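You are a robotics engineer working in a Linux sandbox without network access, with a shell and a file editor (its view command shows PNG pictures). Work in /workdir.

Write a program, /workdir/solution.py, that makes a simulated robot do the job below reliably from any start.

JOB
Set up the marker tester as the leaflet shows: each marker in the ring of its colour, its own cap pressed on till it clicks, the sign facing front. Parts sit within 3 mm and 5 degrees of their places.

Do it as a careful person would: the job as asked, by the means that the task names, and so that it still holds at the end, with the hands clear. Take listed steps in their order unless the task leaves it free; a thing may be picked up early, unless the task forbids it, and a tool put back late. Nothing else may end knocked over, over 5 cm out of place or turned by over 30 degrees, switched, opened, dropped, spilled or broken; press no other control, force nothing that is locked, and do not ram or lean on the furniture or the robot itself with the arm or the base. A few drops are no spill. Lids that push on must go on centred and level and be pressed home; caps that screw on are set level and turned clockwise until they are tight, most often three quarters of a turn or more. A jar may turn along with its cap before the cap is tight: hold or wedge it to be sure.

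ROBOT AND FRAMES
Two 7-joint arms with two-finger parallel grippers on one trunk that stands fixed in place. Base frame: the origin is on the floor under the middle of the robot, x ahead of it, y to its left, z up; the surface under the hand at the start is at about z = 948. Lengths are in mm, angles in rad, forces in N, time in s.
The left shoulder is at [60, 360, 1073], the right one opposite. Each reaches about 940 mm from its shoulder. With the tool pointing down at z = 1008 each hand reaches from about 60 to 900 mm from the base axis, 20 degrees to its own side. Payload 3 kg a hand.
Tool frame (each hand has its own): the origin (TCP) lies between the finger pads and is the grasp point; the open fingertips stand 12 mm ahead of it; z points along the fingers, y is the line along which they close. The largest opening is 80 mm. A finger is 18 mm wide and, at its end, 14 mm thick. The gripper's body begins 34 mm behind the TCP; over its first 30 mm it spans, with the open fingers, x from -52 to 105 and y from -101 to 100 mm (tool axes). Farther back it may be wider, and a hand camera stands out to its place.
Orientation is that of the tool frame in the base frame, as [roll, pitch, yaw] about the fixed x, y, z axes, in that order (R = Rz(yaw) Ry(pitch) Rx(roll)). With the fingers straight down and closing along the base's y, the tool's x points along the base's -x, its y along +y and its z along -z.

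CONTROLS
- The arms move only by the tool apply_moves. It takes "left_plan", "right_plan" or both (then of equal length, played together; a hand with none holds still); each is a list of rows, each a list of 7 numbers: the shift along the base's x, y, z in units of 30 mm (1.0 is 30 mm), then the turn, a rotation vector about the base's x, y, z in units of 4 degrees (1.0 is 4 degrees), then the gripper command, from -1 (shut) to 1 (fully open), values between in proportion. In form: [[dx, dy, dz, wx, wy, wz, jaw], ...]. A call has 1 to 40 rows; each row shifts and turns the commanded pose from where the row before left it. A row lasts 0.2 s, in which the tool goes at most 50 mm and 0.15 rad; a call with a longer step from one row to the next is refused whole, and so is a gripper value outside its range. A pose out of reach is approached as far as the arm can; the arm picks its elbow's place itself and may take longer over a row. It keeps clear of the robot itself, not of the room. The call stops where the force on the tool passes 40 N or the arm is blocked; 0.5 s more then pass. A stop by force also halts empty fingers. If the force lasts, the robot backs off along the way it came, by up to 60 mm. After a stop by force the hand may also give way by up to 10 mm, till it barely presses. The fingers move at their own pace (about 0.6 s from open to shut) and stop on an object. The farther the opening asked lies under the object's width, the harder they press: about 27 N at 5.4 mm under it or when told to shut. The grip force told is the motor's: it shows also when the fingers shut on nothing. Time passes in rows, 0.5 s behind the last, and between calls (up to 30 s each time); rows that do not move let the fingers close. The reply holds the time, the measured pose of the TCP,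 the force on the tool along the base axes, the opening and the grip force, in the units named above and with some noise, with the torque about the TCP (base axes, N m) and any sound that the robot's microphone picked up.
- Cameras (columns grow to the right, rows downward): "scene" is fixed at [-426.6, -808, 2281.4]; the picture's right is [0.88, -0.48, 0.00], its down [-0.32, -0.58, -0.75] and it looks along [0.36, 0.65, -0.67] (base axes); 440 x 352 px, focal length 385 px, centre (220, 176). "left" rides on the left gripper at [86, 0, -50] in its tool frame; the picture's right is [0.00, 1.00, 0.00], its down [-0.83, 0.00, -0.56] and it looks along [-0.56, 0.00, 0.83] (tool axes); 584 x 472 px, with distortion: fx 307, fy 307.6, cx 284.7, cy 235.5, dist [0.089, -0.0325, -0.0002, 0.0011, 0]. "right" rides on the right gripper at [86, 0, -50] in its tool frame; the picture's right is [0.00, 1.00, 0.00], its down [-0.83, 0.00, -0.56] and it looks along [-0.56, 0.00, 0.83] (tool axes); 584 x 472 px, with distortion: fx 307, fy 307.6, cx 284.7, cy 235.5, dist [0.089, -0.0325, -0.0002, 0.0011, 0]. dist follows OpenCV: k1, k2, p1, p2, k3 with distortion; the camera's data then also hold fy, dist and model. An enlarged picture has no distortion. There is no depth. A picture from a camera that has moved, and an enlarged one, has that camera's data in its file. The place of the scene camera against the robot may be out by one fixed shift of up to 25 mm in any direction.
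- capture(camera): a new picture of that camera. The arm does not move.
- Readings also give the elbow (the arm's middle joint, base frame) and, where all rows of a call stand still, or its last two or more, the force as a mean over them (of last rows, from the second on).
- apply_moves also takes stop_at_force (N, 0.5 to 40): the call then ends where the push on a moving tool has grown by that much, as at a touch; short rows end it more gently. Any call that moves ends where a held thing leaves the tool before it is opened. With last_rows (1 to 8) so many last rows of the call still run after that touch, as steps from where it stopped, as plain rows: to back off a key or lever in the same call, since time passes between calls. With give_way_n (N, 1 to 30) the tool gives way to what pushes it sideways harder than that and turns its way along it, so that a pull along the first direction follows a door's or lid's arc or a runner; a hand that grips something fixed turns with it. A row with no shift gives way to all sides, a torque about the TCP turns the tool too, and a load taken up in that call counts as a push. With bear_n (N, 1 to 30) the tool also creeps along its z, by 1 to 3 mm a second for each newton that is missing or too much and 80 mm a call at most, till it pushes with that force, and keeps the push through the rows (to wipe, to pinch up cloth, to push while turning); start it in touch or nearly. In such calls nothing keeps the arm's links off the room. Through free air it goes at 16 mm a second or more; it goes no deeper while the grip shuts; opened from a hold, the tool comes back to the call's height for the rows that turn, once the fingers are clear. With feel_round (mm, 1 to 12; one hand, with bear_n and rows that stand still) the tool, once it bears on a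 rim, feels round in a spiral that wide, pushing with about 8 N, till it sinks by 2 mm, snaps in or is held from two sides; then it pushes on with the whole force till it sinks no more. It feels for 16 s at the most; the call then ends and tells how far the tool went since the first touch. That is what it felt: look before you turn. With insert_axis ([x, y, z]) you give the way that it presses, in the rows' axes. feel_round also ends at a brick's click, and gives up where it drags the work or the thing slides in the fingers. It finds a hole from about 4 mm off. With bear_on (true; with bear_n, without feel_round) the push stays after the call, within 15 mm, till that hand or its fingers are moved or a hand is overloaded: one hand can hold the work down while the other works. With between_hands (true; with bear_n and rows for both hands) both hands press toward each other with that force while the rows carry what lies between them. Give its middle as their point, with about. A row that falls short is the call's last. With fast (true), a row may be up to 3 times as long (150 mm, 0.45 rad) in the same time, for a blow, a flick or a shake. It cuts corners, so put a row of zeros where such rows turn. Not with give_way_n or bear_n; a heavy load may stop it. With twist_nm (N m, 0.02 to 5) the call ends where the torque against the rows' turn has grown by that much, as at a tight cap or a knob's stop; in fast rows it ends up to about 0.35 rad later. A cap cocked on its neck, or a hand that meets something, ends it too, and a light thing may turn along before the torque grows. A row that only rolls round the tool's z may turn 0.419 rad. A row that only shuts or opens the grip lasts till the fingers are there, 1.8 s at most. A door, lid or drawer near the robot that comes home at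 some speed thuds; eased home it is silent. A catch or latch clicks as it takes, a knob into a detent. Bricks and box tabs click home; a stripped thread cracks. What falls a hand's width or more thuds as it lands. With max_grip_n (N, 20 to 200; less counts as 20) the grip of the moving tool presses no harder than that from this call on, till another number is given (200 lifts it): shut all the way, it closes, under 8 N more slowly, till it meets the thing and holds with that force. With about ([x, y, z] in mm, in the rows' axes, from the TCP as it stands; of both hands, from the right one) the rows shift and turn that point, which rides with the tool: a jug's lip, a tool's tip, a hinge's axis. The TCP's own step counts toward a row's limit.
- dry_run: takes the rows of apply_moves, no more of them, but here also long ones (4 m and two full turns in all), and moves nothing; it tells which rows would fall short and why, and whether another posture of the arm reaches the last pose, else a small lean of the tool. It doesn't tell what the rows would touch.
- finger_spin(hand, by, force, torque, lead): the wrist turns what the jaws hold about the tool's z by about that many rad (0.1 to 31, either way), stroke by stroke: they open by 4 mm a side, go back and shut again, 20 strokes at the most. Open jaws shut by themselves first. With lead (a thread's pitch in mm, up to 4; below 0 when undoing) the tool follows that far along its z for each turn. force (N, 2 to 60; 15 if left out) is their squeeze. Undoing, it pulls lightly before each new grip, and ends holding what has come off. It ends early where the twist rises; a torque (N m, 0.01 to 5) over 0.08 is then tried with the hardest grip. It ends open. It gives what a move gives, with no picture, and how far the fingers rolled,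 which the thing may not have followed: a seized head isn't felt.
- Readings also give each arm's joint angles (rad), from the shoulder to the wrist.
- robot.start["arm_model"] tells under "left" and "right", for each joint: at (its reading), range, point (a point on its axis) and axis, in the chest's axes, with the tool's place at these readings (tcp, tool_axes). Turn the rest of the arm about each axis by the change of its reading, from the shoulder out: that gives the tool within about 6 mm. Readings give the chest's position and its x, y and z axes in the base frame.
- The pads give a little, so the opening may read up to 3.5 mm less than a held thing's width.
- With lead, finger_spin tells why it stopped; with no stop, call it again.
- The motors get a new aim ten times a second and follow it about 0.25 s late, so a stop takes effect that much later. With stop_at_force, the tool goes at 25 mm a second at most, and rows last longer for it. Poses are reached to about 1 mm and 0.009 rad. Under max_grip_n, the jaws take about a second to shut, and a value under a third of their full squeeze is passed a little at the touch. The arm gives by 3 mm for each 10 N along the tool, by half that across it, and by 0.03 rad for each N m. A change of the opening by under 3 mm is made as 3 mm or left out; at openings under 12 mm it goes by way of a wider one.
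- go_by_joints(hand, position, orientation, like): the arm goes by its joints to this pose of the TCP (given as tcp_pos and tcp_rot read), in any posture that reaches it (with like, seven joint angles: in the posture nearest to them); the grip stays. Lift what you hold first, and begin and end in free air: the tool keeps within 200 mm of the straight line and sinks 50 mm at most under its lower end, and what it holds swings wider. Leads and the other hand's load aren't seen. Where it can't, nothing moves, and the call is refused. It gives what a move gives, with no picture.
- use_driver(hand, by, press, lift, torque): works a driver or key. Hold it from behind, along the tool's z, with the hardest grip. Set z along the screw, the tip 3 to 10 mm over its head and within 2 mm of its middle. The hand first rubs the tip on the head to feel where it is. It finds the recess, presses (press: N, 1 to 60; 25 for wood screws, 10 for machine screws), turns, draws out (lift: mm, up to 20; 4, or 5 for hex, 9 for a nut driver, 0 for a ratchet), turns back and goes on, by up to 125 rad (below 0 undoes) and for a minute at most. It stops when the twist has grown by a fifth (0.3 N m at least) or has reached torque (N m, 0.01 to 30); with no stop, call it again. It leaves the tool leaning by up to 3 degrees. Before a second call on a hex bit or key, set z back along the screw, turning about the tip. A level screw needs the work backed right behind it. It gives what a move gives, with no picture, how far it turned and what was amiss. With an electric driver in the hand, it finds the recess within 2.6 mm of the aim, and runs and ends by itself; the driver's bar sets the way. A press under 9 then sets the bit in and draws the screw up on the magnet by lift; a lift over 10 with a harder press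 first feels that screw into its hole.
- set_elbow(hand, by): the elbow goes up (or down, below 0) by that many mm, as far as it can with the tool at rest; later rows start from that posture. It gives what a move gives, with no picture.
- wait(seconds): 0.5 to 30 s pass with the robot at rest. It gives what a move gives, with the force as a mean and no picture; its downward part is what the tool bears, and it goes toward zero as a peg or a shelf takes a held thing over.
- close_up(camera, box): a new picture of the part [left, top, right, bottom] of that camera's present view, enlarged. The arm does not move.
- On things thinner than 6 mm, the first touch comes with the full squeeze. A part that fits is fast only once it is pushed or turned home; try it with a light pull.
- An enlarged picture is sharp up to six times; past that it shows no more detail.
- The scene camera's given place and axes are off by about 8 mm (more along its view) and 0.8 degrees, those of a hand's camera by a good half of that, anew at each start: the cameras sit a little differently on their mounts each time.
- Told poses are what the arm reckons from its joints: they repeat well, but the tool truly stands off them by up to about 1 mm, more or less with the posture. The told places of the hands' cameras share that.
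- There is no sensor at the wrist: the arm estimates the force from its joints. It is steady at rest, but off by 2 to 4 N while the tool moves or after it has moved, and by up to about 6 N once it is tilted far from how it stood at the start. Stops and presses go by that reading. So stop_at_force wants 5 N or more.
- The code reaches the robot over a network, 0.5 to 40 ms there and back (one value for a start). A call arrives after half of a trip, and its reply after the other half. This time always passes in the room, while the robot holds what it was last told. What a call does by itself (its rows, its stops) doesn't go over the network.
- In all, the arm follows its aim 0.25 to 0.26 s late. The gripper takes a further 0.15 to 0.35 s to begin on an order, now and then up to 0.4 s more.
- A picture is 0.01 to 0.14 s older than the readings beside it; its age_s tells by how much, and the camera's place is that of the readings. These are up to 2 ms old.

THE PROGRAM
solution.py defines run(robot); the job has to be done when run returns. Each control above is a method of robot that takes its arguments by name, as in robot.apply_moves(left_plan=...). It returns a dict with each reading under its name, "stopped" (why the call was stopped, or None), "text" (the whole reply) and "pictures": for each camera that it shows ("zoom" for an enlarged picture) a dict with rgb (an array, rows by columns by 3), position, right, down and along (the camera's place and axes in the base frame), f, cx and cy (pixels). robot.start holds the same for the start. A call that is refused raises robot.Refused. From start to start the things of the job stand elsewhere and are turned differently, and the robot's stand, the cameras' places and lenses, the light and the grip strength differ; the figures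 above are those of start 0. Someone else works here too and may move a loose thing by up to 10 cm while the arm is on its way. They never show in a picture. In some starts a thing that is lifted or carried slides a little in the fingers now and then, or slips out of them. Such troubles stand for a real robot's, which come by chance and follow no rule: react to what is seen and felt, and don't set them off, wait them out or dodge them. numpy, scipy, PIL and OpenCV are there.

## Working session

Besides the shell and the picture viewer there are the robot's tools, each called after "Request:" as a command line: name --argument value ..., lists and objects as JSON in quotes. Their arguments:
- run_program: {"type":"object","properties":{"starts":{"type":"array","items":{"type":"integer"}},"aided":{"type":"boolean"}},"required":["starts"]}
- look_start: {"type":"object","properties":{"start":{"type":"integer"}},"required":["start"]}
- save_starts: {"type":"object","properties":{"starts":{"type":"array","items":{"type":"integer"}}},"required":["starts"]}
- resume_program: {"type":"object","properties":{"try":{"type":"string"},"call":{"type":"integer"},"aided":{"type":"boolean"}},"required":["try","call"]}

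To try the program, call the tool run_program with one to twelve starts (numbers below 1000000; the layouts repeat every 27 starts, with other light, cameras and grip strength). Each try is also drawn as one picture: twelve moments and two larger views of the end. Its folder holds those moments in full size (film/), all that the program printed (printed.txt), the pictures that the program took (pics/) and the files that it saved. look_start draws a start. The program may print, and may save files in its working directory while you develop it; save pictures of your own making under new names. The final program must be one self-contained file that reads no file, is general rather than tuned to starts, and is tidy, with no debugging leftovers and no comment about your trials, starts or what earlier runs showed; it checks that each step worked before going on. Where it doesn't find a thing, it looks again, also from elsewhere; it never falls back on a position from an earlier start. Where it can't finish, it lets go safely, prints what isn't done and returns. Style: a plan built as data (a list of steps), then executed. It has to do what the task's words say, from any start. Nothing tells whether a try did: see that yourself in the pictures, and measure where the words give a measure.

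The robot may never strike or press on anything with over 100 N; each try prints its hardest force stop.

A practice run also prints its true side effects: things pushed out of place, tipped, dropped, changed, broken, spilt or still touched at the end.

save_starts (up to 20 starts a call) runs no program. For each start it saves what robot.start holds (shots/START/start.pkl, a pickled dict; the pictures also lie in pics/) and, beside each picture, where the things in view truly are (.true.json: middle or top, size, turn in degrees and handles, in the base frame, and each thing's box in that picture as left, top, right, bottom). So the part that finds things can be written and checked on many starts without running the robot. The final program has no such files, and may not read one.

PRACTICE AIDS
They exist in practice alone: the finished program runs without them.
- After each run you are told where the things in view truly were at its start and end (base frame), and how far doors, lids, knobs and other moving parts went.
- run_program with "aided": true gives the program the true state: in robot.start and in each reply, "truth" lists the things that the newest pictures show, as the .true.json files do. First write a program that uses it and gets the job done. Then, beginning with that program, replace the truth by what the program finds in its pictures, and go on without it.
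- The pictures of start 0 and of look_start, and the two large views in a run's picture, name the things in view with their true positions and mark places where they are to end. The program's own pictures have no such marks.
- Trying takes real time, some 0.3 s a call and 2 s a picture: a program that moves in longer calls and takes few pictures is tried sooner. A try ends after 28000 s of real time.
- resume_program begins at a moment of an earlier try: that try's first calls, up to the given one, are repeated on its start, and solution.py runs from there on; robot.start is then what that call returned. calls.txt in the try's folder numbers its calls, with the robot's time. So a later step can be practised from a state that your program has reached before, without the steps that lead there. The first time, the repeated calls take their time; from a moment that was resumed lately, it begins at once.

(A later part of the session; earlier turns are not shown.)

```bash
cd /workdir; ls; ls dev runs; wc -l dev/*.py; cat dev/p1.py
```

```text
dev
pics
runs
shots
solution.py
start0
dev:
colstat.py
geo.py
lib.py
m0.pkl
mont.py
p1.py
p2.py
prof.py
rect.py
vis0.py

runs:
002_start1
004_start0
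005_start0
006_start0
007_start0
008_start0
   33 dev/colstat.py
   47 dev/geo.py
   48 dev/lib.py
   13 dev/mont.py
  450 dev/p1.py
  224 dev/p2.py
   21 dev/prof.py
   29 dev/rect.py
   38 dev/vis0.py
  903 total
"""Sets up the marker tester in the leaflet's order: back row of markers, their caps, front row, their caps, sign.

Lengths are in mm and angles in degrees. Everything is found with the hand cameras, which are first calibrated on
the stand's rings. Grips and routes are chosen against a model of the hand and of what has been seen.
"""
import itertools
from dataclasses import dataclass

import cv2
import numpy as np
from scipy.ndimage import gaussian_filter1d
from scipy.optimize import least_squares
from scipy.spatial.transform import Rotation

# ---------------------------------------------------------------- geometry

UP = np.array([0.0, 0.0, 1.0])
DOWN = np.diag([-1.0, 1.0, -1.0])


class Trouble(Exception):
    """A check failed; the step has to be tried afresh."""


def unit(v):
    return v / np.maximum(np.linalg.norm(v, axis=-1, keepdims=True), 1e-9)


def dot(a, b):
    return np.sum(a * b, axis=-1)


def turn(vector):
    """Rotation matrices from rotation vectors."""
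    return Rotation.from_rotvec(np.array(vector, float), degrees=True).as_matrix()


def about(axis, angle):
    """Rotation matrices about the x, y or z axis."""
    return turn(np.multiply.outer(angle, np.eye(3)["xyz".index(axis)]))


def turn_vector(R):
    return Rotation.from_matrix(R).as_rotvec(degrees=True)


def swing(a, b):
    """The shortest rotation vector that takes direction a to direction b."""
    normal = np.cross(a, b) + [0.0, 1e-7, 0.0]
    return unit(normal) * np.degrees(np.arctan2(np.linalg.norm(normal, axis=-1), dot(a, b)))[..., None]


def heading(v):
    return np.degrees(np.arctan2(v[..., 1], v[..., 0]))


def wrap(angle):
    return (angle + 180) % 360 - 180


def pointing(azimuth, tilt):
    """The tool's orientation with the fingers tilted from straight down toward an azimuth, the camera below them."""
    return about("z", azimuth) @ about("y", -np.asarray(tilt, float)) @ DOWN


def grid(*axes):
    """All combinations of the given values, one to a row."""
    return np.stack(np.meshgrid(*axes, indexing="ij"), -1).reshape(-1, len(axes)).astype(float)


class Pose:
    """A rigid placement, or a batch of them."""

    def __init__(self, p=(0, 0, 0), R=np.eye(3)):
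        self.p, self.R = np.asarray(p, float), np.asarray(R, float)

    def __matmul__(self, other):
        return Pose(self.p + np.einsum("...ij,...j->...i", self.R, other.p), self.R @ other.R)

    def __call__(self, points):
        return np.asarray(points, float) @ self.R.T + self.p

    def __getitem__(self, index):
        return Pose(self.p[index], self.R[index])

    @property
    def axis(self):
        return self.R[..., 2]

    def inverse(self):
        back = np.swapaxes(self.R, -1, -2)
        return Pose(-np.einsum("...ij,...j->...i", back, self.p), back)

    def raised(self, by):
        return Pose(self.p + np.multiply.outer(by, UP), self.R)

    def nudged(self, change, pivot=(0, 0, 0)):
        """Shifted along and turned about its own axes, the turn being about a pivot."""
        R = turn(change[3:])
        return self @ Pose(change[:3] + pivot - R @ pivot, R)


def batch(poses):
    return Pose([pose.p for pose in poses], [pose.R for pose in poses])


def lathe(profile, sides=32):
    """Points on a body of revolution given as (height, radius) pairs."""
    angles = np.linspace(0, 2 * np.pi, sides, endpoint=False)
    return np.array([(r * np.cos(a), r * np.sin(a), h) for h, r in profile for a in angles])


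def block(xs, ys, zs, spacing):
    """Points on the top and the sides of a box."""
    points = grid(*(np.linspace(lo, hi, int(np.ceil((hi - lo) / spacing)) + 1) for lo, hi in (xs, ys, zs)))
    return points[np.isin(points[:, 0], xs) | np.isin(points[:, 1], ys) | (points[:, 2] == zs[1])]


# ---------------------------------------------------------------- the kit's shapes
# The kit's frame lies under the middle of the stand, on the board; x points to its back, y to the left.

TABLE_HEIGHT, BOARD_THICKNESS = 948.0, 11.0
BOARD = ((-171, 139), (-310, 310), (-BOARD_THICKNESS, 0))
TIERS = [((-58, -10), (-85, 85), (0, 35)), ((-10, 58), (-85, 85), (0, 55))]
RACK = ((-117, 74), (148, 260), (0, 24))
NEST = ((-68, 68), (-96, 96), (0, 7))
HOLDER = ((-40, 68), (-292, -268), (0, 24))
PEGS = grid((-91, -21, 49), (-215, -155), (0,))
RINGS = np.array([(x, y, z) for x, z in ((13, 55), (-33, 35)) for y in (52, 0, -52)], float)
ROWS = (range(0, 3), range(3, 6))
RING_OUTSIDE, RING_INSIDE, HOLE_DEPTH = 18.4, 11.1, 27.5
SLOT_FLOOR, SLOT_DEPTH = np.array([49.0, 0.0, 35.0]), 20.0
BARREL_LENGTH, MARKER_LENGTH, CAP_LENGTH = 92.0, 127.0, 46.4
SIGN_HALF_WIDTH, SIGN_HEIGHT = 77.0, 175.0

FIXTURES = np.vstack(
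    [block(*box, 7) for box in TIERS] + [block(*box, 10) for box in (RACK, NEST, HOLDER)]
    + [peg + lathe([(7, 6.1), (13, 6.1), (14.3, 4)], 12) for peg in PEGS]
    + [grid((137,), range(-170, 291, 12), (30, 55, 78))]
    + [grid((150 + 0.72 * rise,), range(-170, 291, 20), (80 + rise,)) for rise in range(0, 270, 20)])


@dataclass(frozen=True, eq=False)
class Shape:
    """A part's form. Its z runs up from the end that goes in first; the sign's print faces its -x."""
    name: str
    length: float          # of the coloured body
    width: float           # between the fingers
    outline: np.ndarray    # corners of the coloured body
    surface: np.ndarray    # points on the whole part
    core: tuple            # the whole part as a rounded box: middle, half sizes, radius


MARKER = Shape("marker", BARREL_LENGTH, 18.0, lathe([(0, 8), (1, 9), (91.3, 9), (92, 8.4)]),
               lathe([(h, 9) for h in np.linspace(0, 92, 12)] + [(100, 7.3), (108, 7.3), (119, 3.3), (127, 1)], 10),
               ((0, 0, 63.5), (0, 0, 58), 9.0))
CAP = Shape("cap", CAP_LENGTH, 19.5, lathe([(0, 9.75), (35, 9.75), (46.4, 8.95)]),
            lathe([(h, 9.75) for h in np.linspace(0, 46.4, 8)] + [(46.4, 4)], 14),
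            ((0, 0, 23.2), (0, 0, 17), 10.0))
SIGN = Shape("sign", SIGN_HEIGHT, 3.0, grid((-1.5, 1.5), (-SIGN_HALF_WIDTH, SIGN_HALF_WIDTH), (0, SIGN_HEIGHT)),
             grid((0,), np.linspace(-SIGN_HALF_WIDTH, SIGN_HALF_WIDTH, 21), np.linspace(0, SIGN_HEIGHT, 23)),
             ((0, 0, SIGN_HEIGHT / 2), (1.5, SIGN_HALF_WIDTH, SIGN_HEIGHT / 2), 0.0))


@dataclass(eq=False)
class Part:
    shape: Shape
    colour: str = None
    ring: int = None
    pose: Pose = None      # None while its place is not known
    ends_known: bool = False
    done: bool = False

    def __str__(self):
        return " ".join(filter(None, (self.colour, self.shape.name)))

    @property
    def middle(self):
        return self.pose((0, 0, self.shape.length / 2))

    @property
    def upright(self):
        return abs(self.pose.axis[2]) > 0.7

    @property
    def bodies(self):
        return [(self.shape.outline, self.colour)]


def end_for_end(pose, shape):
    return pose @ Pose((0, 0, shape.length), about("x", 180))


def inside(box, points, margin=0.0):
    (x0, x1), (y0, y1), _ = box
    x, y = points[..., 0], points[..., 1]
    return (x > x0 - margin) & (x < x1 + margin) & (y > y0 - margin) & (y < y1 + margin)


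def support_height(points):
    """The height of what lies under points of the kit's frame."""
    height = np.full(points.shape[:-1], -BOARD_THICKNESS)
    for box in (BOARD, RACK, *TIERS):
        height[inside(box, points)] = box[2][1]
    return height


# ---------------------------------------------------------------- vision

BOARD_RGB = np.array([130.0, 112.0, 79.0])
HUES = {"red": (1, 16, 0.45), "orange": (26, 9, 0.68), "green": (120, 45, 0.24),
        "blue": (225, 26, 0.24), "purple": (293, 38, 0.22)}    # middle, half range, least saturation
COLOURS = (*HUES, "black")


def ramp(value, middle, width):
    return np.clip(0.5 + (value - middle) / width, 0, 1)


class View:
    """A picture with its camera's corrected pose and colour balance."""

    def __init__(self, picture, mount=np.zeros(6), gain=1.0):
        left, _, right = np.linalg.svd(np.array([picture[k] for k in ("right", "down", "along")]).T)
        self.picture = picture
        self.told = Pose(picture["position"], left @ right)
        self.camera = self.told.nudged(mount)
        self.rgb = cv2.GaussianBlur(np.float32(picture["rgb"] * gain), (0, 0), 0.6)
        self.maps = {}

    def project(self, points, camera=None):
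        lens, local = self.picture, (camera or self.camera).inverse()(points)
        x, y = (local[..., i] / np.maximum(local[..., 2], 1.0) for i in (0, 1))
        if "dist" in lens:
            k1, k2, p1, p2, k3 = lens["dist"]
            rr = np.minimum(x * x + y * y, 2.0)
            bulge = 1 + rr * (k1 + rr * (k2 + rr * k3))
            x, y = (x * bulge + 2 * p1 * x * y + p2 * (rr + 2 * x * x),
                    y * bulge + 2 * p2 * x * y + p1 * (rr + 2 * y * y))
        return np.stack([lens["f"] * x + lens["cx"], lens.get("fy", lens["f"]) * y + lens["cy"]], -1)

    def scale(self, points):
        """Pixels per mm at these points."""
        return self.picture["f"] / np.maximum(dot(points - self.camera.p, self.camera.axis), 1.0)

    def shows(self, pixels, border=2):
        return np.all((pixels >= border) & (pixels <= np.array(self.rgb.shape[1::-1]) - 1 - border), axis=-1)

    @staticmethod
    def read(image, pixels):
        """The image's values at these pixels; zero outside it."""
        flat = np.float32(pixels).reshape(-1, 2)
        rows = np.resize(flat, (len(flat) // 1000 + 1, 1000, 2))
        values = cv2.remap(image, rows, None, cv2.INTER_LINEAR).reshape(-1, *image.shape[2:])
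        return values[:len(flat)].reshape(*pixels.shape[:-1], *image.shape[2:])

    def likeness(self, colour):
        """For each pixel, from 0 to 1, how well it shows this colour."""
        if colour not in self.maps:
            hue, saturation, value = cv2.split(cv2.cvtColor(self.rgb / 255, cv2.COLOR_RGB2HSV))
            value, chroma = value * 255, value * saturation * 255
            if colour == "black":
                like = ramp(-value, -54, 20) * ramp(-chroma, -22, 10)
            elif colour == "white":
                like = ramp(value, 65, 20) * ramp(-saturation, -0.25, 0.1)
            else:
                middle, spread, least = HUES[colour]
                like = ramp(-abs(wrap(hue - middle)), -spread, 6) * ramp(saturation, least, 0.12)
                like *= ramp(value, 62, 30) if colour == "orange" else ramp(chroma, 11, 6)
            self.maps[colour] = np.float32(like)
        return self.maps[colour]

    def share(self, colour, points):
        return self.read(self.likeness(colour), self.project(points))


def silhouette(view, corners, pose, count):
    """Evenly spread points of a convex body that lie on its outline in the view, with their outward normals there."""
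    pixels = view.project(pose(corners))
    ring = cv2.convexHull(np.float32(pixels), returnPoints=False)[:, 0]
    ring = np.append(ring, ring[0])
    edges = np.diff(pixels[ring], axis=0)
    along = np.append(0, np.cumsum(np.linalg.norm(edges, axis=1)))
    at = (np.arange(count) + 0.5) / count * along[-1]
    edge = np.clip(np.searchsorted(along, at) - 1, 0, len(edges) - 1)
    points = np.stack([np.interp(at, along, corners[ring, i]) for i in range(3)], 1)
    normals = unit(edges[edge, ::-1] * (1, -1))
    return points, normals * np.sign(dot(normals, view.project(pose(points)) - pixels.mean(0)))[:, None]


def find_edges(view, points, normals, colour, reach):
    """Looks up to `reach` mm along the normals for the body's edge. Gives the pixels found and which are trustworthy."""
    scale = np.median(view.scale(points))
    half = int(2 * max(reach * scale, 1.5)) + 6
    steps = 0.5 * np.arange(-half, half + 1)
    start = view.project(points)
    lines = start[:, None] + normals[:, None] * steps[:, None]
    if colour and reach > 1:
        strength = -60 * gaussian_filter1d(view.read(view.likeness(colour), lines), 2.5, axis=1, order=1)
    else:
        strength = np.linalg.norm(gaussian_filter1d(view.read(view.rgb, lines), 2, axis=1, order=1), axis=2)
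    peak = 4 + (strength * (1 - 0.3 * (steps / steps[-1]) ** 2))[:, 4:-4].argmax(1)
    before, best, after = (strength[np.arange(len(points)), peak + i] for i in (-1, 0, 1))
    offset = steps[peak] + 0.25 * (before - after) / np.minimum(before - 2 * best + after, -1e-6)
    good = (best >= np.maximum(before, after)) & (best > 1.2) & view.shows(lines[:, [0, -1]], 0).all(1)
    found = start + normals * np.where(good, offset, 0)[:, None]
    if colour:
        within = found[:, None] - normals[:, None] * (1.5 + scale * np.array([[0.7], [1.5], [2.5]]))
        good &= view.read(view.likeness(colour), within).mean(1) > 0.35
    return found, good


@dataclass
class Fit:
    pose: Pose
    quality: float    # the share of the outline in view that has an edge where the pose puts it
    misfit: float


def fit(views, bodies, guess, spread, reaches=(5, 2.5, 1.2, 0.7), usable=None, start=None):
    """Moves a set of convex bodies (corners, colour) until their outlines lie on the edges in the pictures.

    `spread` tells how far the pose may be from the guess, along and about its own axes, and `usable` picks
    the points of the outline that nothing hides.
    """
    pivot = np.vstack([corners for corners, _ in bodies]).mean(0)
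    change = np.zeros(6) if start is None else start
    for reach in reaches:
        pose, seen, total = guess.nudged(change, pivot), [], 0
        for view, (corners, colour) in itertools.product(views, bodies):
            points, normals = silhouette(view, corners, pose, max(48, 140 // len(bodies)))
            placed = pose(points)
            keep = view.shows(view.project(placed), 6) & (usable(view, placed) if usable else True)
            if keep.any():
                found, good = find_edges(view, placed[keep], normals[keep], colour, reach)
                weights = normals[keep] / view.scale(placed[keep])[:, None]
                seen.append((view, points[keep][good], found[good], weights[good]))
                total += keep.sum()
        if sum(len(points) for _, points, _, _ in seen) < 12:
            return Fit(guess, 0.0, 1.0)

        def gaps(trial):
            moved = guess.nudged(trial, pivot)
            return np.concatenate([dot(view.project(moved(points)) - found, weights)
                                   for view, points, found, weights in seen])

        def residuals(trial):
            gap = gaps(trial) / (0.25 * reach)
            return np.append(0.5 * np.sign(gap) * np.sqrt(np.log1p(gap * gap)), trial / spread)

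        change = least_squares(residuals, change, method="lm", diff_step=None, max_nfev=120).x
    gap = abs(gaps(change))
    return Fit(guess.nudged(change, pivot), np.sum(gap < 0.5) / total,
               1 - np.sum(np.exp(-(gap / 0.3) ** 2)) / total)


def ring_band(radius, centre=(0, 0, 0)):
    return lathe([(0, radius)], 16) + centre


def search_stand(view):
    """The stand's rough pose in a wide picture, from its pattern of six rings, or None."""
    step = 2.0
    xs, ys = np.arange(380, 940, step), np.arange(-560, 600, step)
    marked = np.maximum.reduce([view.likeness(colour) for colour in COLOURS])
    radius = step * np.hypot(*np.mgrid[-13:14, -13:14])
    band = np.float32((radius > RING_INSIDE + 1) & (radius < RING_OUTSIDE - 1))
    around = np.float32((radius > RING_OUTSIDE + 2) & (radius < RING_OUTSIDE + 7))
    level, ringness = TABLE_HEIGHT + BOARD_THICKNESS, {}
    for z in set(RINGS[:, 2]):
        plan = view.read(marked, view.project(grid(xs, ys, (level + z,)))).reshape(len(xs), len(ys))
        ringness[z] = cv2.filter2D(plan, -1, band / band.sum() - around / around.sum())
    best, pose = 0.42, None
    for yaw in range(-60, 61, 3):
        offsets = np.rint(RINGS @ about("z", yaw).T / step).astype(int)
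        score = np.mean([np.roll(ringness[ring[2]], -offset[:2], (0, 1)) for ring, offset in zip(RINGS, offsets)], 0)
        i, j = np.unravel_index(score.argmax(), score.shape)
        if score[i, j] > best:
            best, pose = score[i, j], Pose((xs[i], ys[j], level), about("z", yaw))
    return pose


def read_ring_colours(view, kit):
    """Gives each ring the colour that it shows, each colour once."""
    shares = [{colour: view.share(colour, kit(ring_band(14.7, ring))).mean() for colour in COLOURS} for ring in RINGS]
    return max(itertools.permutations(COLOURS), key=lambda order: sum(s[c] for s, c in zip(shares, order)))


def search_rod(views, part, kit, others):
    """Rough poses of a marker or cap, the likeliest first. `others` are things of its colour that are accounted for."""
    shape, maps = part.shape, []
    radius, half = shape.width / 2, shape.length / 2
    for view in views:
        like = view.likeness(part.colour).copy()
        for corners in others:
            if np.all(view.scale(corners) < 30):
                cv2.fillConvexPoly(like, cv2.convexHull(np.int32(view.project(corners))), 0.15)
        maps.append(like)
    spots = grid(np.arange(-290, 150, 3), np.arange(-420, 420, 3), (0,))
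    floor = support_height(spots)
    options = [(floor + radius, [about("z", yaw) @ about("y", 90) for yaw in range(0, 180, 12)]),
               (np.where(inside(RACK, spots) & (shape is MARKER), 0, floor) + half, [np.eye(3)])]
    found = []
    for height, turns in options:
        middles = kit(spots + np.outer(height, UP))
        lit = np.min([view.read(cv2.blur(like, (7, 7)), view.project(middles)) for view, like in zip(views, maps)], 0)
        middles = middles[np.argsort(-lit)[:min(1500, np.sum(lit > 0.25))]]
        for R in turns if len(middles) else ():
            axis, score = R[:, 2], 0
            for view, like in zip(views, maps):
                ray = unit(middles - view.camera.p)
                across = np.cross(ray, axis)
                sine = np.maximum(np.linalg.norm(across, axis=1, keepdims=True), 0.3)
                beyond = half + (radius * abs(dot(ray, axis))[:, None] + 4) / sine

                def mean_at(places):
                    return np.mean([view.read(like, view.project(middles + s * axis + t * unit(across)))
                                    for s, t in places], 0)

                lengthwise = half * np.linspace(-0.85, 0.85, 5)
                score += (mean_at(itertools.product(lengthwise, (-0.6 * radius, 0, 0.6 * radius)))
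                          - 0.6 * mean_at(itertools.product(lengthwise, (-radius - 4, radius + 4)))
                          - 0.3 * mean_at([(-beyond, 0), (beyond, 0)])) / len(views)
            found.append((score.max(), Pose(middles[score.argmax()] - half * axis, R)))
    return [pose for score, pose in sorted(found, key=lambda item: -item[0])[:3] if score > 0.3]


def tip_is_up(views, pose):
    """Whether a marker's white neck is at the end where this pose has it."""
    neck = lathe([(h, 3) for h in (98, 103, 108)], 6)
    white = [sum(view.share("white", side(neck)).mean() for view in views) for side in (pose, end_for_end(pose, MARKER))]
    return white[0] >= white[1]


def mouth_evidence(views, part):
    """Above zero where the cap's mouth is at the end where its pose has it; a size of one or more is a clear sign.

    A mouth is darker than its rim, and the closed end tapers.
    """
    sides = (part.pose, end_for_end(part.pose, CAP))
    fits = [fit(views, part.bodies, side, np.array([1, 1, 1, 2, 2, 0.01]), (0.7, 0.7)) for side in sides]
    evidence = (fits[1].misfit - fits[0].misfit) / 0.06
    for view, (sign, side) in itertools.product(views, zip((1, -1), sides)):
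        facing = dot(unit(side.p - view.camera.p), side.axis)
        if facing > 0.35 and view.shows(view.project(side.p), 20):
            bore, rim = (view.read(view.rgb, view.project(side(lathe(rings, 24)))).sum(1)
                         for rings in ([(0, 2), (0, 4), (0, 6)], [(0, 8.4)]))
            darkness = 1 - np.percentile(bore, 30) / np.median(rim)
            evidence += sign * facing * np.clip((darkness - 0.14) / 0.08, -1.5, 1.5)
    return evidence
```

```bash
cd /workdir; cat dev/p2.py; cat dev/lib.py
```

```text
# ---------------------------------------------------------------- arms

UPPER_ARM, FOREARM, FOREARM_KINK, WRIST_BACK, WRIST_ASIDE = 326.6, 392.8, 0.21, 207.0, 88.0
PAD_MIDDLE = 3.0
HAND_BOXES = [(Pose((-39.5, 0, -65.5)), (13.5, 22, 20.5)),             # behind the palm
              (Pose((96, 0, -68), about("y", -34)), (15, 15, 15)),     # camera
              (Pose((56, 0, -85), about("y", -25)), (34, 6, 6))]       # its stalk
HAND_CORNERS = np.vstack([grid((-20, 20), (-101, 101), (-34,)), grid((-31, 31), (-101, 101), (-95, -150)),
                          lathe([(-100, 45), (-290, 45)], 12)]
                         + [at(grid(*[(-h, h) for h in half])) for at, half in HAND_BOXES])
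FAR = 30.0    # a clearance beyond which nothing is gained


def box_distance(*beyond):
    """The distance from a box, given how far a point lies beyond each pair of its faces."""
    return np.sqrt(sum(np.maximum(b, 0) ** 2 for b in beyond)) + np.minimum(np.maximum.reduce(beyond), 0)


def hand_distance(points, opening):
    """The distance of points of the tool's frame from the fingers, the palm, the camera and the wrist."""
    x, y, z = abs(points[:, 0]), abs(points[:, 1]), points[:, 2]
    out = y - opening / 2
    parts = [box_distance(x - np.where(z < -7, 10.5, 9), np.maximum(-out, out - 14.5 - np.clip(12 - z, 0, 34) / 3),
                          abs(z + 11) - 23),
             box_distance(x - np.clip(20 - (z + 34) / 5.5, 20, 31), y - 101, abs(z + 92) - 58),
             box_distance(np.hypot(x, y) - 45, abs(z + 195) - 95)]
    parts += [box_distance(*(abs(at.inverse()(points)) - half).T) for at, half in HAND_BOXES]
    return np.minimum.reduce(parts)


def segment_distance(points, a, b):
    """The least distance of the points from each of the segments a-b."""
    line, offset = (b - a)[:, None], points - a[:, None]
    share = np.clip(dot(offset, line) / dot(line, line), 0, 1)
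    return np.linalg.norm(offset - share[..., None] * line, axis=2).min(1)


class Hand:
    """One arm with its gripper and camera."""

    def __init__(self, robot, side):
        self.robot, self.side = robot, side
        self.outward = 1 if side == "left" else -1
        self.reply = start = robot.start
        self.shoulder = np.add(start["chest position"], np.array(start["arm_model"][side]["point"][0]) @ start["chest axes"])
        self.aim = self.pose
        self.opening = 80.0
        self.held = None          # the part in the fingers
        self.hold = None          # its pose in the tool's frame
        self.mount, self.gain = np.zeros(6), 1.0
        self.lens = View(start["pictures"][side])
        self.eye = self.pose.inverse() @ self.lens.told

    def reading(self, name):
        return self.reply[f"{self.side}_{name}"]

    @property
    def pose(self):
        return Pose(self.reading("tcp_pos"), Rotation.from_euler("xyz", self.reading("tcp_rot")).as_matrix())

    def azimuth_to(self, point):
        return heading(point - self.shoulder)

    # -- the arm as a model

    def posture(self, tools):
        """For tool poses, with the elbow up: the elbow, the wrist, the way from it to the tool's axis, the wrist's bend."""
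        hub = wrist = tools.p - WRIST_BACK * tools.axis
        for _ in range(4):
            line = unit(wrist - self.shoulder)
            upward = unit(UP - line * line[..., 2:])
            span = np.clip(np.linalg.norm(wrist - self.shoulder, axis=-1, keepdims=True), 150, UPPER_ARM + FOREARM - 1)
            dip = np.arccos((FOREARM ** 2 + span ** 2 - UPPER_ARM ** 2) / (2 * FOREARM * span))
            forearm = line * np.cos(dip + FOREARM_KINK) - upward * np.sin(dip + FOREARM_KINK)
            ahead = unit(forearm - tools.axis * dot(forearm, tools.axis)[..., None])
            wrist = hub - WRIST_ASIDE * ahead
        elbow = wrist - FOREARM * (line * np.cos(dip) - upward * np.sin(dip))
        return elbow, wrist, ahead, np.degrees(np.arccos(np.clip(dot(forearm, tools.axis), -1, 1)))

    def roll(self, tools):
        """The last joint's angle for tool poses, counted outward from the robot's middle."""
        ahead = self.posture(tools)[2]
        angle = np.degrees(np.arctan2(dot(ahead, tools.R[..., 1]), -dot(ahead, tools.R[..., 0])))
        return wrap(-self.outward * angle + 45) - 45

    def ease(self, tools):
        """How well tool poses are within the arm's range: mm of reach to spare, less near the joints' ends."""
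        _, wrist, _, bend = self.posture(tools)
        spare = UPPER_ARM + FOREARM - np.linalg.norm(wrist - self.shoulder, axis=-1)
        roll = self.roll(tools)
        return np.minimum.reduce([spare, 108 - roll, roll + 198, 168 - bend, 1.5 * (bend - 4)])

    def clearance(self, tools, cloud, floor, opening, load=None):
        """The least distance of the hand, the forearm and a load (shape, hold) from the points and the floor."""
        opening = np.broadcast_to(opening, len(tools.p))
        least = np.full(len(tools.p), FAR)
        tall = cloud[cloud[:, 2] > floor + 50][::2]
        for first in range(0, len(least), 100):
            rows = slice(first, first + 100)
            some = tools[rows]
            local = np.float32(cloud) @ np.float32(some.R) - np.float32(some.p[:, None] @ some.R)
            near = (local[..., 2] < 12 + FAR) & (abs(local[..., 1]) < 101 + FAR) & (abs(local[..., 0] - 30) < 90 + FAR)
            pose_index = np.nonzero(near)[0]
            np.minimum.at(least[rows], pose_index, hand_distance(local[near], opening[rows][pose_index]))
            if load:
                middle, half, radius = load[0].core
                beyond = abs(load[1].inverse()(local) - middle) - half
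                least[rows] = np.minimum(least[rows], box_distance(*np.moveaxis(beyond, -1, 0)).min(1) - radius)
            elbow, wrist, ahead, _ = self.posture(some)
            inward = self.outward * np.cross(some.axis, ahead)
            for a, b, radius in ((wrist, wrist + 78 * inward, 54), (wrist, wrist + 80 * ahead, 48), (elbow, wrist, 58)):
                lowest = np.minimum(a[:, 2], b[:, 2]) - floor
                least[rows] = np.minimum(least[rows], np.minimum(segment_distance(tall, a, b), lowest) - radius)
        lowest = tools.p[:, 2] + (tools.R[:, 2] @ HAND_CORNERS.T).min(1)
        return np.minimum(least, lowest - floor)

    def between(self, a, b, step, angle_step):
        """Poses from a to b; the hand rolls the way that its last joint allows."""
        tilts, yaws = [], []
        for pose in (a, b):
            tilts.append(swing(-UP, pose.axis))
            yaw = heading(-(turn(-tilts[-1]) @ pose.R)[:, 0])
            near = self.azimuth_to(pose.p) + self.outward * self.roll(pose)
            yaws.append(near + wrap(yaw - near))
        angle = np.linalg.norm(tilts[1] - tilts[0]) + abs(yaws[1] - yaws[0])
        count = int(max(1, np.ceil(np.linalg.norm(b.p - a.p) / step), np.ceil(angle / angle_step)))
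        return [Pose(a.p + s * (b.p - a.p), turn(tilts[0] + s * (tilts[1] - tilts[0]))
                     @ about("z", yaws[0] + s * (yaws[1] - yaws[0])) @ DOWN) for s in np.arange(1, count + 1) / count]

    def along(self, start, stops, step, angle_step):
        return [pose for a, b in zip([start, *stops], stops) for pose in self.between(a, b, step, angle_step)]

    # -- moving

    def rows(self, poses):
        jaw = float(np.clip(self.opening / 40 - 1, -1, 1))
        return [[*map(float, (b.p - a.p) / 30), *map(float, turn_vector(b.R @ a.R.T) / 4), jaw]
                for a, b in zip([self.aim, *poses], poses)]

    def can_follow(self, stops):
        rows = self.rows(self.along(self.aim, stops, 200, 40))[:40]
        return "fall short" not in self.robot.dry_run(**{f"{self.side}_plan": rows})["text"]

    def play(self, poses, **options):
        """Runs through the poses, a row for each. Tells whether the way was cut short."""
        for first in range(0, len(poses), 40):
            some = poses[first:first + 40]
            self.reply = self.robot.apply_moves(**{f"{self.side}_plan": self.rows(some)}, **options)
            self.aim = some[-1]
            astray = np.linalg.norm(self.pose.p - self.aim.p) > 4 or np.linalg.norm(turn_vector(self.pose.R @ self.aim.R.T)) > 3
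            if self.reply["stopped"] or astray or "bear_n" in options:
                self.aim = Pose(self.pose.p, self.pose.R if astray and len(some) > 1 and not options else self.aim.R)
            if self.held and self.reading("opening") < 0.5 * self.held.shape.width:
                part, self.held = self.held, None
                part.pose = None
                raise Trouble(f"the {part} slipped out of the fingers")
            if self.reply["stopped"]:
                return True
        return False

    def follow(self, stops):
        """Goes through free air by way of these poses and comes to rest."""
        step, angle_step = (25, 5) if self.held else (42, 7)
        if self.play(self.along(self.aim, stops, step, angle_step) + [stops[-1]]):
            raise Trouble(f"the {self.side} hand was stopped on its way: {self.reply['stopped']}")
        if np.linalg.norm(self.pose.p - stops[-1].p) > 6:
            raise Trouble(f"the {self.side} hand did not get where it was sent")

    def feel(self, goal, force):
        """Creeps toward the goal. Tells whether it touched something."""
        return self.play(self.between(self.aim, goal, 4, 3), stop_at_force=force)

    def open(self, width):
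        self.held = None
        if width != self.opening:
            self.opening = width
            self.play([self.aim])

    def grip(self, part, width):
        """Shuts the fingers on a part that should be about this wide."""
        self.opening = 0.0
        self.play([self.aim])
        if not min(width - 4, part.shape.width - 2.5) < self.reading("opening") < width + 4:
            raise Trouble(f"the fingers shut to {self.reading('opening')} mm on the {part}")
        self.held, self.hold = part, self.pose.inverse() @ part.pose

    # -- looking

    def picture(self, points=None):
        """A wide picture, or one enlarged on these points. The view also holds the tool's pose at that moment."""
        box = None
        if points is not None:
            pixels = self.lens.project(points, (self.pose @ self.eye).nudged(self.mount))
            size = np.array(self.lens.rgb.shape[1::-1]) - 1
            half = size / 2 * np.clip(np.max(np.ptp(pixels, axis=0) / size) * 1.1, 1 / 6, 1)
            middle = np.clip((pixels.min(0) + pixels.max(0)) / 2, half, size - half)
            if half[0] < 0.42 * size[0]:
                box = [int(round(v)) for v in (*(middle - half), *(middle + half))]
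        if box:
            picture = self.robot.close_up(camera=self.side, box=box)["pictures"]["zoom"]
        else:
            picture = self.robot.capture(camera=self.side)["pictures"][self.side]
        view = View(picture, self.mount, self.gain)
        view.tool, view.opening = view.told @ self.eye.inverse(), self.reading("opening")
        return view

    def viewpoint(self, target, azimuth, slant, distance, tilt):
        """The tool pose whose camera sees the target along a ray `slant` off the vertical."""
        R = pointing(azimuth, tilt)
        return Pose(target - distance * pointing(azimuth, slant)[:, 2] - R @ self.eye.p, R)


def past_fingers(view, points):
    """Which points the view's own fingers don't hide or crowd."""
    ends, eye = view.tool.inverse()(points), view.tool.inverse()(view.camera.p)
    hidden = np.zeros(len(points), bool)
    for x in (11, 0, -11):
        share = np.clip((eye[0] - x) / np.maximum(eye[0] - ends[:, 0], 1e-3), 0, 1.1)
        _, y, z = (eye + share[:, None] * (ends - eye)).T
        out = abs(y) - view.opening / 2
        hidden |= (share < 1.1) & (z < 14.5) & (out > -2.5) & (out < 30)
    return ~hidden
import numpy as np, cv2, pickle, time
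from scipy.spatial.transform import Rotation as Rot
DOWN = np.diag([-1.,1,-1])
def Rz(a): return Rot.from_euler('z',a,degrees=True).as_matrix()
def Ry(a): return Rot.from_euler('y',a,degrees=True).as_matrix()
def Rx(a): return Rot.from_euler('x',a,degrees=True).as_matrix()
class Bot:
    def __init__(s, robot):
        s.r=robot; s.last=robot.start; s.jaw={h:(robot.start[h+'_opening']/40-1) for h in('left','right')}
        s.jaw={h:min(1,v) for h,v in s.jaw.items()}
        s.n=0
    def pose(s,h):
        return np.array(s.last[h+'_tcp_pos'],float), Rot.from_euler('xyz',s.last[h+'_tcp_rot']).as_matrix()
    def move(s,h,p=None,R=None,jaw=None,step=40,astep=7.5,hold=0,**kw):
        p0,R0=s.pose(h)
        p=p0 if p is None else np.array(p,float); R=R0 if R is None else R
        if jaw is not None: s.jaw[h]=jaw
        w=Rot.from_matrix(R@R0.T).as_rotvec(degrees=True)
        n=int(max(1,np.ceil(np.linalg.norm(p-p0)/step),np.ceil(np.linalg.norm(w)/astep)))
        rows=[list((p-p0)/n/30)+list(w/n/4)+[s.jaw[h]]]*n+[[0]*6+[s.jaw[h]]]*hold
        rows=[[float(x) for x in r] for r in rows]
        while rows:
            s.last=s.r.apply_moves(**{h+'_plan':rows[:40]},**kw); rows=rows[40:]
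            if s.last['stopped']: print('STOP',s.last['stopped']); break
        return s.last
    def snap(s,cam,name,box=None):
        r=s.r.capture(camera=cam) if box is None else s.r.close_up(camera=cam,box=box)
        pic=r['pictures'][cam if box is None else 'zoom']
        pickle.dump(r,open(f'{name}.pkl','wb'))
        cv2.imwrite(f'{name}.png',pic['rgb'][:,:,::-1])
        return pic
def tool(az,tilt,up=False):
    R=Rz(az)@Ry(-tilt)@DOWN
    return R@Rz(180) if up else R
CAM=np.array([86.,0,-50]); AX=np.array([-.5625,0,.8268])
def look(target,dist,R):
    return np.array(target,float)-R@(AX*dist+CAM)
def snap2(b,h,name,target=None,half=None):
    pic=b.snap(h,name) if target is None else None
    if target is not None:
        p,R=b.pose(h)
        d=R.T@(np.array(target)-p)-CAM
        z=d@AX; u=284.7+307*d[1]/z; v=235.5+307*(d@np.array([-.8268,0,-.5625]))/z
        w=307*half/z
        box=[int(max(0,u-w)),int(max(0,v-w*.8)),int(min(583,u+w)),int(min(471,v+w*.8))]
        pic=b.snap(h,name,box)
    d=pickle.load(open(name+'.pkl','rb')); d['state']=b.last; d['hand']=h
    pickle.dump(d,open(name+'.pkl','wb'))
```

```bash
cd /workdir; cat solution.py; cat shots/0/pics/000_right.true.json | head -c 3500; ls shots/0 shots/0/pics; ls runs/008_start0; cat runs/008_start0/calls.txt | head -30
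```

```text
import numpy as np, cv2, pickle, time
from scipy.spatial.transform import Rotation as Rot
DOWN = np.diag([-1.,1,-1])
def Rz(a): return Rot.from_euler('z',a,degrees=True).as_matrix()
def Ry(a): return Rot.from_euler('y',a,degrees=True).as_matrix()
def Rx(a): return Rot.from_euler('x',a,degrees=True).as_matrix()
class Bot:
    def __init__(s, robot):
        s.r=robot; s.last=robot.start; s.jaw={h:(robot.start[h+'_opening']/40-1) for h in('left','right')}
        s.jaw={h:min(1,v) for h,v in s.jaw.items()}
        s.n=0
    def pose(s,h):
        return np.array(s.last[h+'_tcp_pos'],float), Rot.from_euler('xyz',s.last[h+'_tcp_rot']).as_matrix()
    def move(s,h,p=None,R=None,jaw=None,step=40,astep=7.5,hold=0,**kw):
        p0,R0=s.pose(h)
        p=p0 if p is None else np.array(p,float); R=R0 if R is None else R
        if jaw is not None: s.jaw[h]=jaw
        w=Rot.from_matrix(R@R0.T).as_rotvec(degrees=True)
        n=int(max(1,np.ceil(np.linalg.norm(p-p0)/step),np.ceil(np.linalg.norm(w)/astep)))
        rows=[list((p-p0)/n/30)+list(w/n/4)+[s.jaw[h]]]*n+[[0]*6+[s.jaw[h]]]*hold
        rows=[[float(x) for x in r] for r in rows]
        while rows:
            s.last=s.r.apply_moves(**{h+'_plan':rows[:40]},**kw); rows=rows[40:]
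            if s.last['stopped']: print('STOP',s.last['stopped']); break
        return s.last
    def snap(s,cam,name,box=None):
        r=s.r.capture(camera=cam) if box is None else s.r.close_up(camera=cam,box=box)
        pic=r['pictures'][cam if box is None else 'zoom']
        pickle.dump(r,open(f'{name}.pkl','wb'))
        cv2.imwrite(f'{name}.png',pic['rgb'][:,:,::-1])
        return pic
def tool(az,tilt,up=False):
    R=Rz(az)@Ry(-tilt)@DOWN
    return R@Rz(180) if up else R
CAM=np.array([86.,0,-50]); AX=np.array([-.5625,0,.8268])
def look(target,dist,R):
    return np.array(target,float)-R@(AX*dist+CAM)
def snap2(b,h,name,target=None,half=None):
    pic=b.snap(h,name) if target is None else None
    if target is not None:
        p,R=b.pose(h)
        d=R.T@(np.array(target)-p)-CAM
        z=d@AX; u=284.7+307*d[1]/z; v=235.5+307*(d@np.array([-.8268,0,-.5625]))/z
        w=307*half/z
        box=[int(max(0,u-w)),int(max(0,v-w*.8)),int(min(583,u+w)),int(min(471,v+w*.8))]
        pic=b.snap(h,name,box)
    d=pickle.load(open(name+'.pkl','rb')); d['state']=b.last; d['hand']=h
    pickle.dump(d,open(name+'.pkl','wb'))
def show(b,h,tag):
    r=b.last
    print(tag,r['time'],r[h+'_tcp_pos'],r[h+'_tcp_rot'],'F',r[h+'_contact_force'],'o',r[h+'_opening'],flush=True)
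def sg(b,tag):
    print('   SIGN',tag,[(t['centre'],t['tilt'],t['foot_top_z']) for t in b.r.capture(camera='left')['truth'] if t['name']=='marker sign'])
def run(robot):
    b=Bot(robot); h='right'; j=lambda o:o/40-1; b.jaw[h]=-1; R=tool(90,60)
    show(b,h,'start'); sg(b,'held')
    for x,f in ((790,6),(790.7,6),(791.5,0),(790,0)):
        b.move(h,[x,-3,1160],R,hold=2); b.move(h,[x,-3,1160],R,hold=2)
        if f: b.last=robot.apply_moves(right_plan=[[0,0,0,0,0,0,-1]]*8,bear_n=f,insert_axis=[0,0,-1])
        else: b.move(h,[x,-3,1156.5],R,hold=2)
        show(b,h,'set'); sg(b,'set')
        b.jaw[h]=j(14); b.last=robot.apply_moves(right_plan=[[0,0,0,0,0,0,j(14)]]); show(b,h,'open'); sg(b,'open')
        b.last=robot.wait(seconds=2); sg(b,'2s')
        b.last=robot.apply_moves(right_plan=[[0,0,0,0,0,0,j(30)]]); b.last=robot.wait(seconds=6); sg(b,'8s')
        b.move(h,jaw=-1)
{"time_s": 0.0, "things": [{"name": "tester marker", "centre": [790.0, 235.0, 1022.0], "size": [18.0, 18.0, 127.0], "yaw": -90.0, "tilt": 0, "foot_top_z": [959.0, 1086.0]}, {"name": "tester marker", "centre": [720.0, 235.0, 1022.0], "size": [18.0, 18.0, 127.0], "yaw": -90.0, "tilt": 0, "foot_top_z": [959.0, 1086.0]}, {"name": "tester marker", "centre": [790.0, 295.0, 1022.0], "size": [18.0, 18.0, 127.0], "yaw": -90.0, "tilt": 0, "foot_top_z": [959.0, 1086.0]}, {"name": "tester marker", "centre": [650.0, 235.0, 1022.0], "size": [18.0, 18.0, 127.0], "yaw": -90.0, "tilt": 0, "foot_top_z": [959.0, 1086.0]}, {"name": "tester marker", "centre": [720.0, 295.0, 1022.0], "size": [18.0, 18.0, 127.0], "yaw": -90.0, "tilt": 0, "foot_top_z": [959.0, 1086.0]}, {"name": "tester marker", "centre": [650.0, 295.0, 1022.0], "size": [18.0, 18.0, 127.0], "yaw": -90.0, "tilt": 0, "foot_top_z": [959.0, 1086.0]}, {"name":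 "marker sign", "centre": [755.0, -221.0, 1046.0], "size": [154.0, 3.0, 175.0], "yaw": 180.0, "tilt": 1, "foot_top_z": [959.0, 1134.0], "box": [319, 197, 353, 403]}, {"name": "marker cap", "centre": [773.0, -155.0, 969.0], "size": [20.0, 20.0, 46.0], "yaw": 0.0, "tilt": 90, "foot_top_z": [959.0, 979.0], "box": [352, 254, 388, 267]}, {"name": "marker cap", "centre": [638.0, -114.0, 969.0], "size": [20.0, 20.0, 46.0], "yaw": -88.0, "tilt": 90, "foot_top_z": [959.0, 979.0], "box": [411, 146, 438, 190]}, {"name": "marker cap", "centre": [720.0, -95.0, 982.0], "size": [20.0, 20.0, 46.0], "yaw": -90.0, "tilt": 0, "foot_top_z": [959.0, 1005.0], "box": [412, 218, 442, 251]}, {"name": "marker cap", "centre": [790.0, -95.0, 982.0], "size": [20.0, 20.0, 46.0], "yaw": -90.0, "tilt": 0, "foot_top_z": [959.0, 1005.0], "box": [401, 260, 427, 293]}, {"name": "marker cap", "centre": [650.0, -155.0, 982.0], "size": [20.0, 20.0, 46.0], "yaw": -90.0, "tilt": 0, "foot_top_z": [959.0, 1005.0], "box": [375, 167, 403, 200]}, {"name": "marker cap", "centre": [720.0, -155.0, 982.0], "size": [20.0, 20.0, 46.0], "yaw": -90.0, "tilt": 0, "foot_top_z": [959.0, 1005.0], "box": [366, 219, 391, 251]}, {"name": "kitchen scale tare button", "centre": [619.0, 530.0, 967.0], "handles": [[619.0, 530.0, 969.0]], "moves": "slides", "axis": [0.0, 0.0, -1.0], "now": -0.0, "shut_open": [0.0, 2.0]}, {"name": "marker kit board", "centre": [725.0, 60.0, 965.0], "size": [620.0, 310.0, 35.0], "yaw": -90.0, "tilt": 0, "foot_top_z": [948.0, 983.0], "box": [300, 96, 589, 311]}, {"name": "wooden marker stand", "centre": [741.0, 60.0, 986.0], "size": [170.0, 116.0, 55.0], "yaw": -90.0, "tilt": 0, "foot_top_z": [959.0, 1014.0], "box": [457, 198, 588, 299]}]}shots/0:
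pics
start.pkl

shots/0/pics:
000_left.json
000_left.png
000_left.true.json
000_right.json
000_right.png
000_right.true.json
000_scene.json
000_scene.png
000_scene.true.json
calls.txt
film
film.png
pics
printed.txt
solution.py
1 2.3 s apply_moves
2 4.3 s apply_moves
3 5.0 s apply_moves
4 5.7 s apply_moves
5 7.2 s wait
6 8.0 s apply_moves
7 8.7 s apply_moves
8 9.4 s apply_moves
9 10.7 s apply_moves
10 11.6 s apply_moves
11 12.7 s apply_moves
12 14.4 s apply_moves
13 14.4 s capture
14 16.2 s apply_moves
15 17.5 s apply_moves
16 18.4 s apply_moves
17 18.4 s capture
18 18.4 s close_up
19 21.4 s apply_moves
20 22.9 s apply_moves
21 24.4 s apply_moves
22 24.4 s capture
23 24.4 s capture
24 27.1 s apply_moves
25 29.5 s apply_moves
26 32.3 s apply_moves
27 33.2 s apply_moves
28 33.2 s capture
29 34.4 s apply_moves
30 36.3 s apply_moves
```

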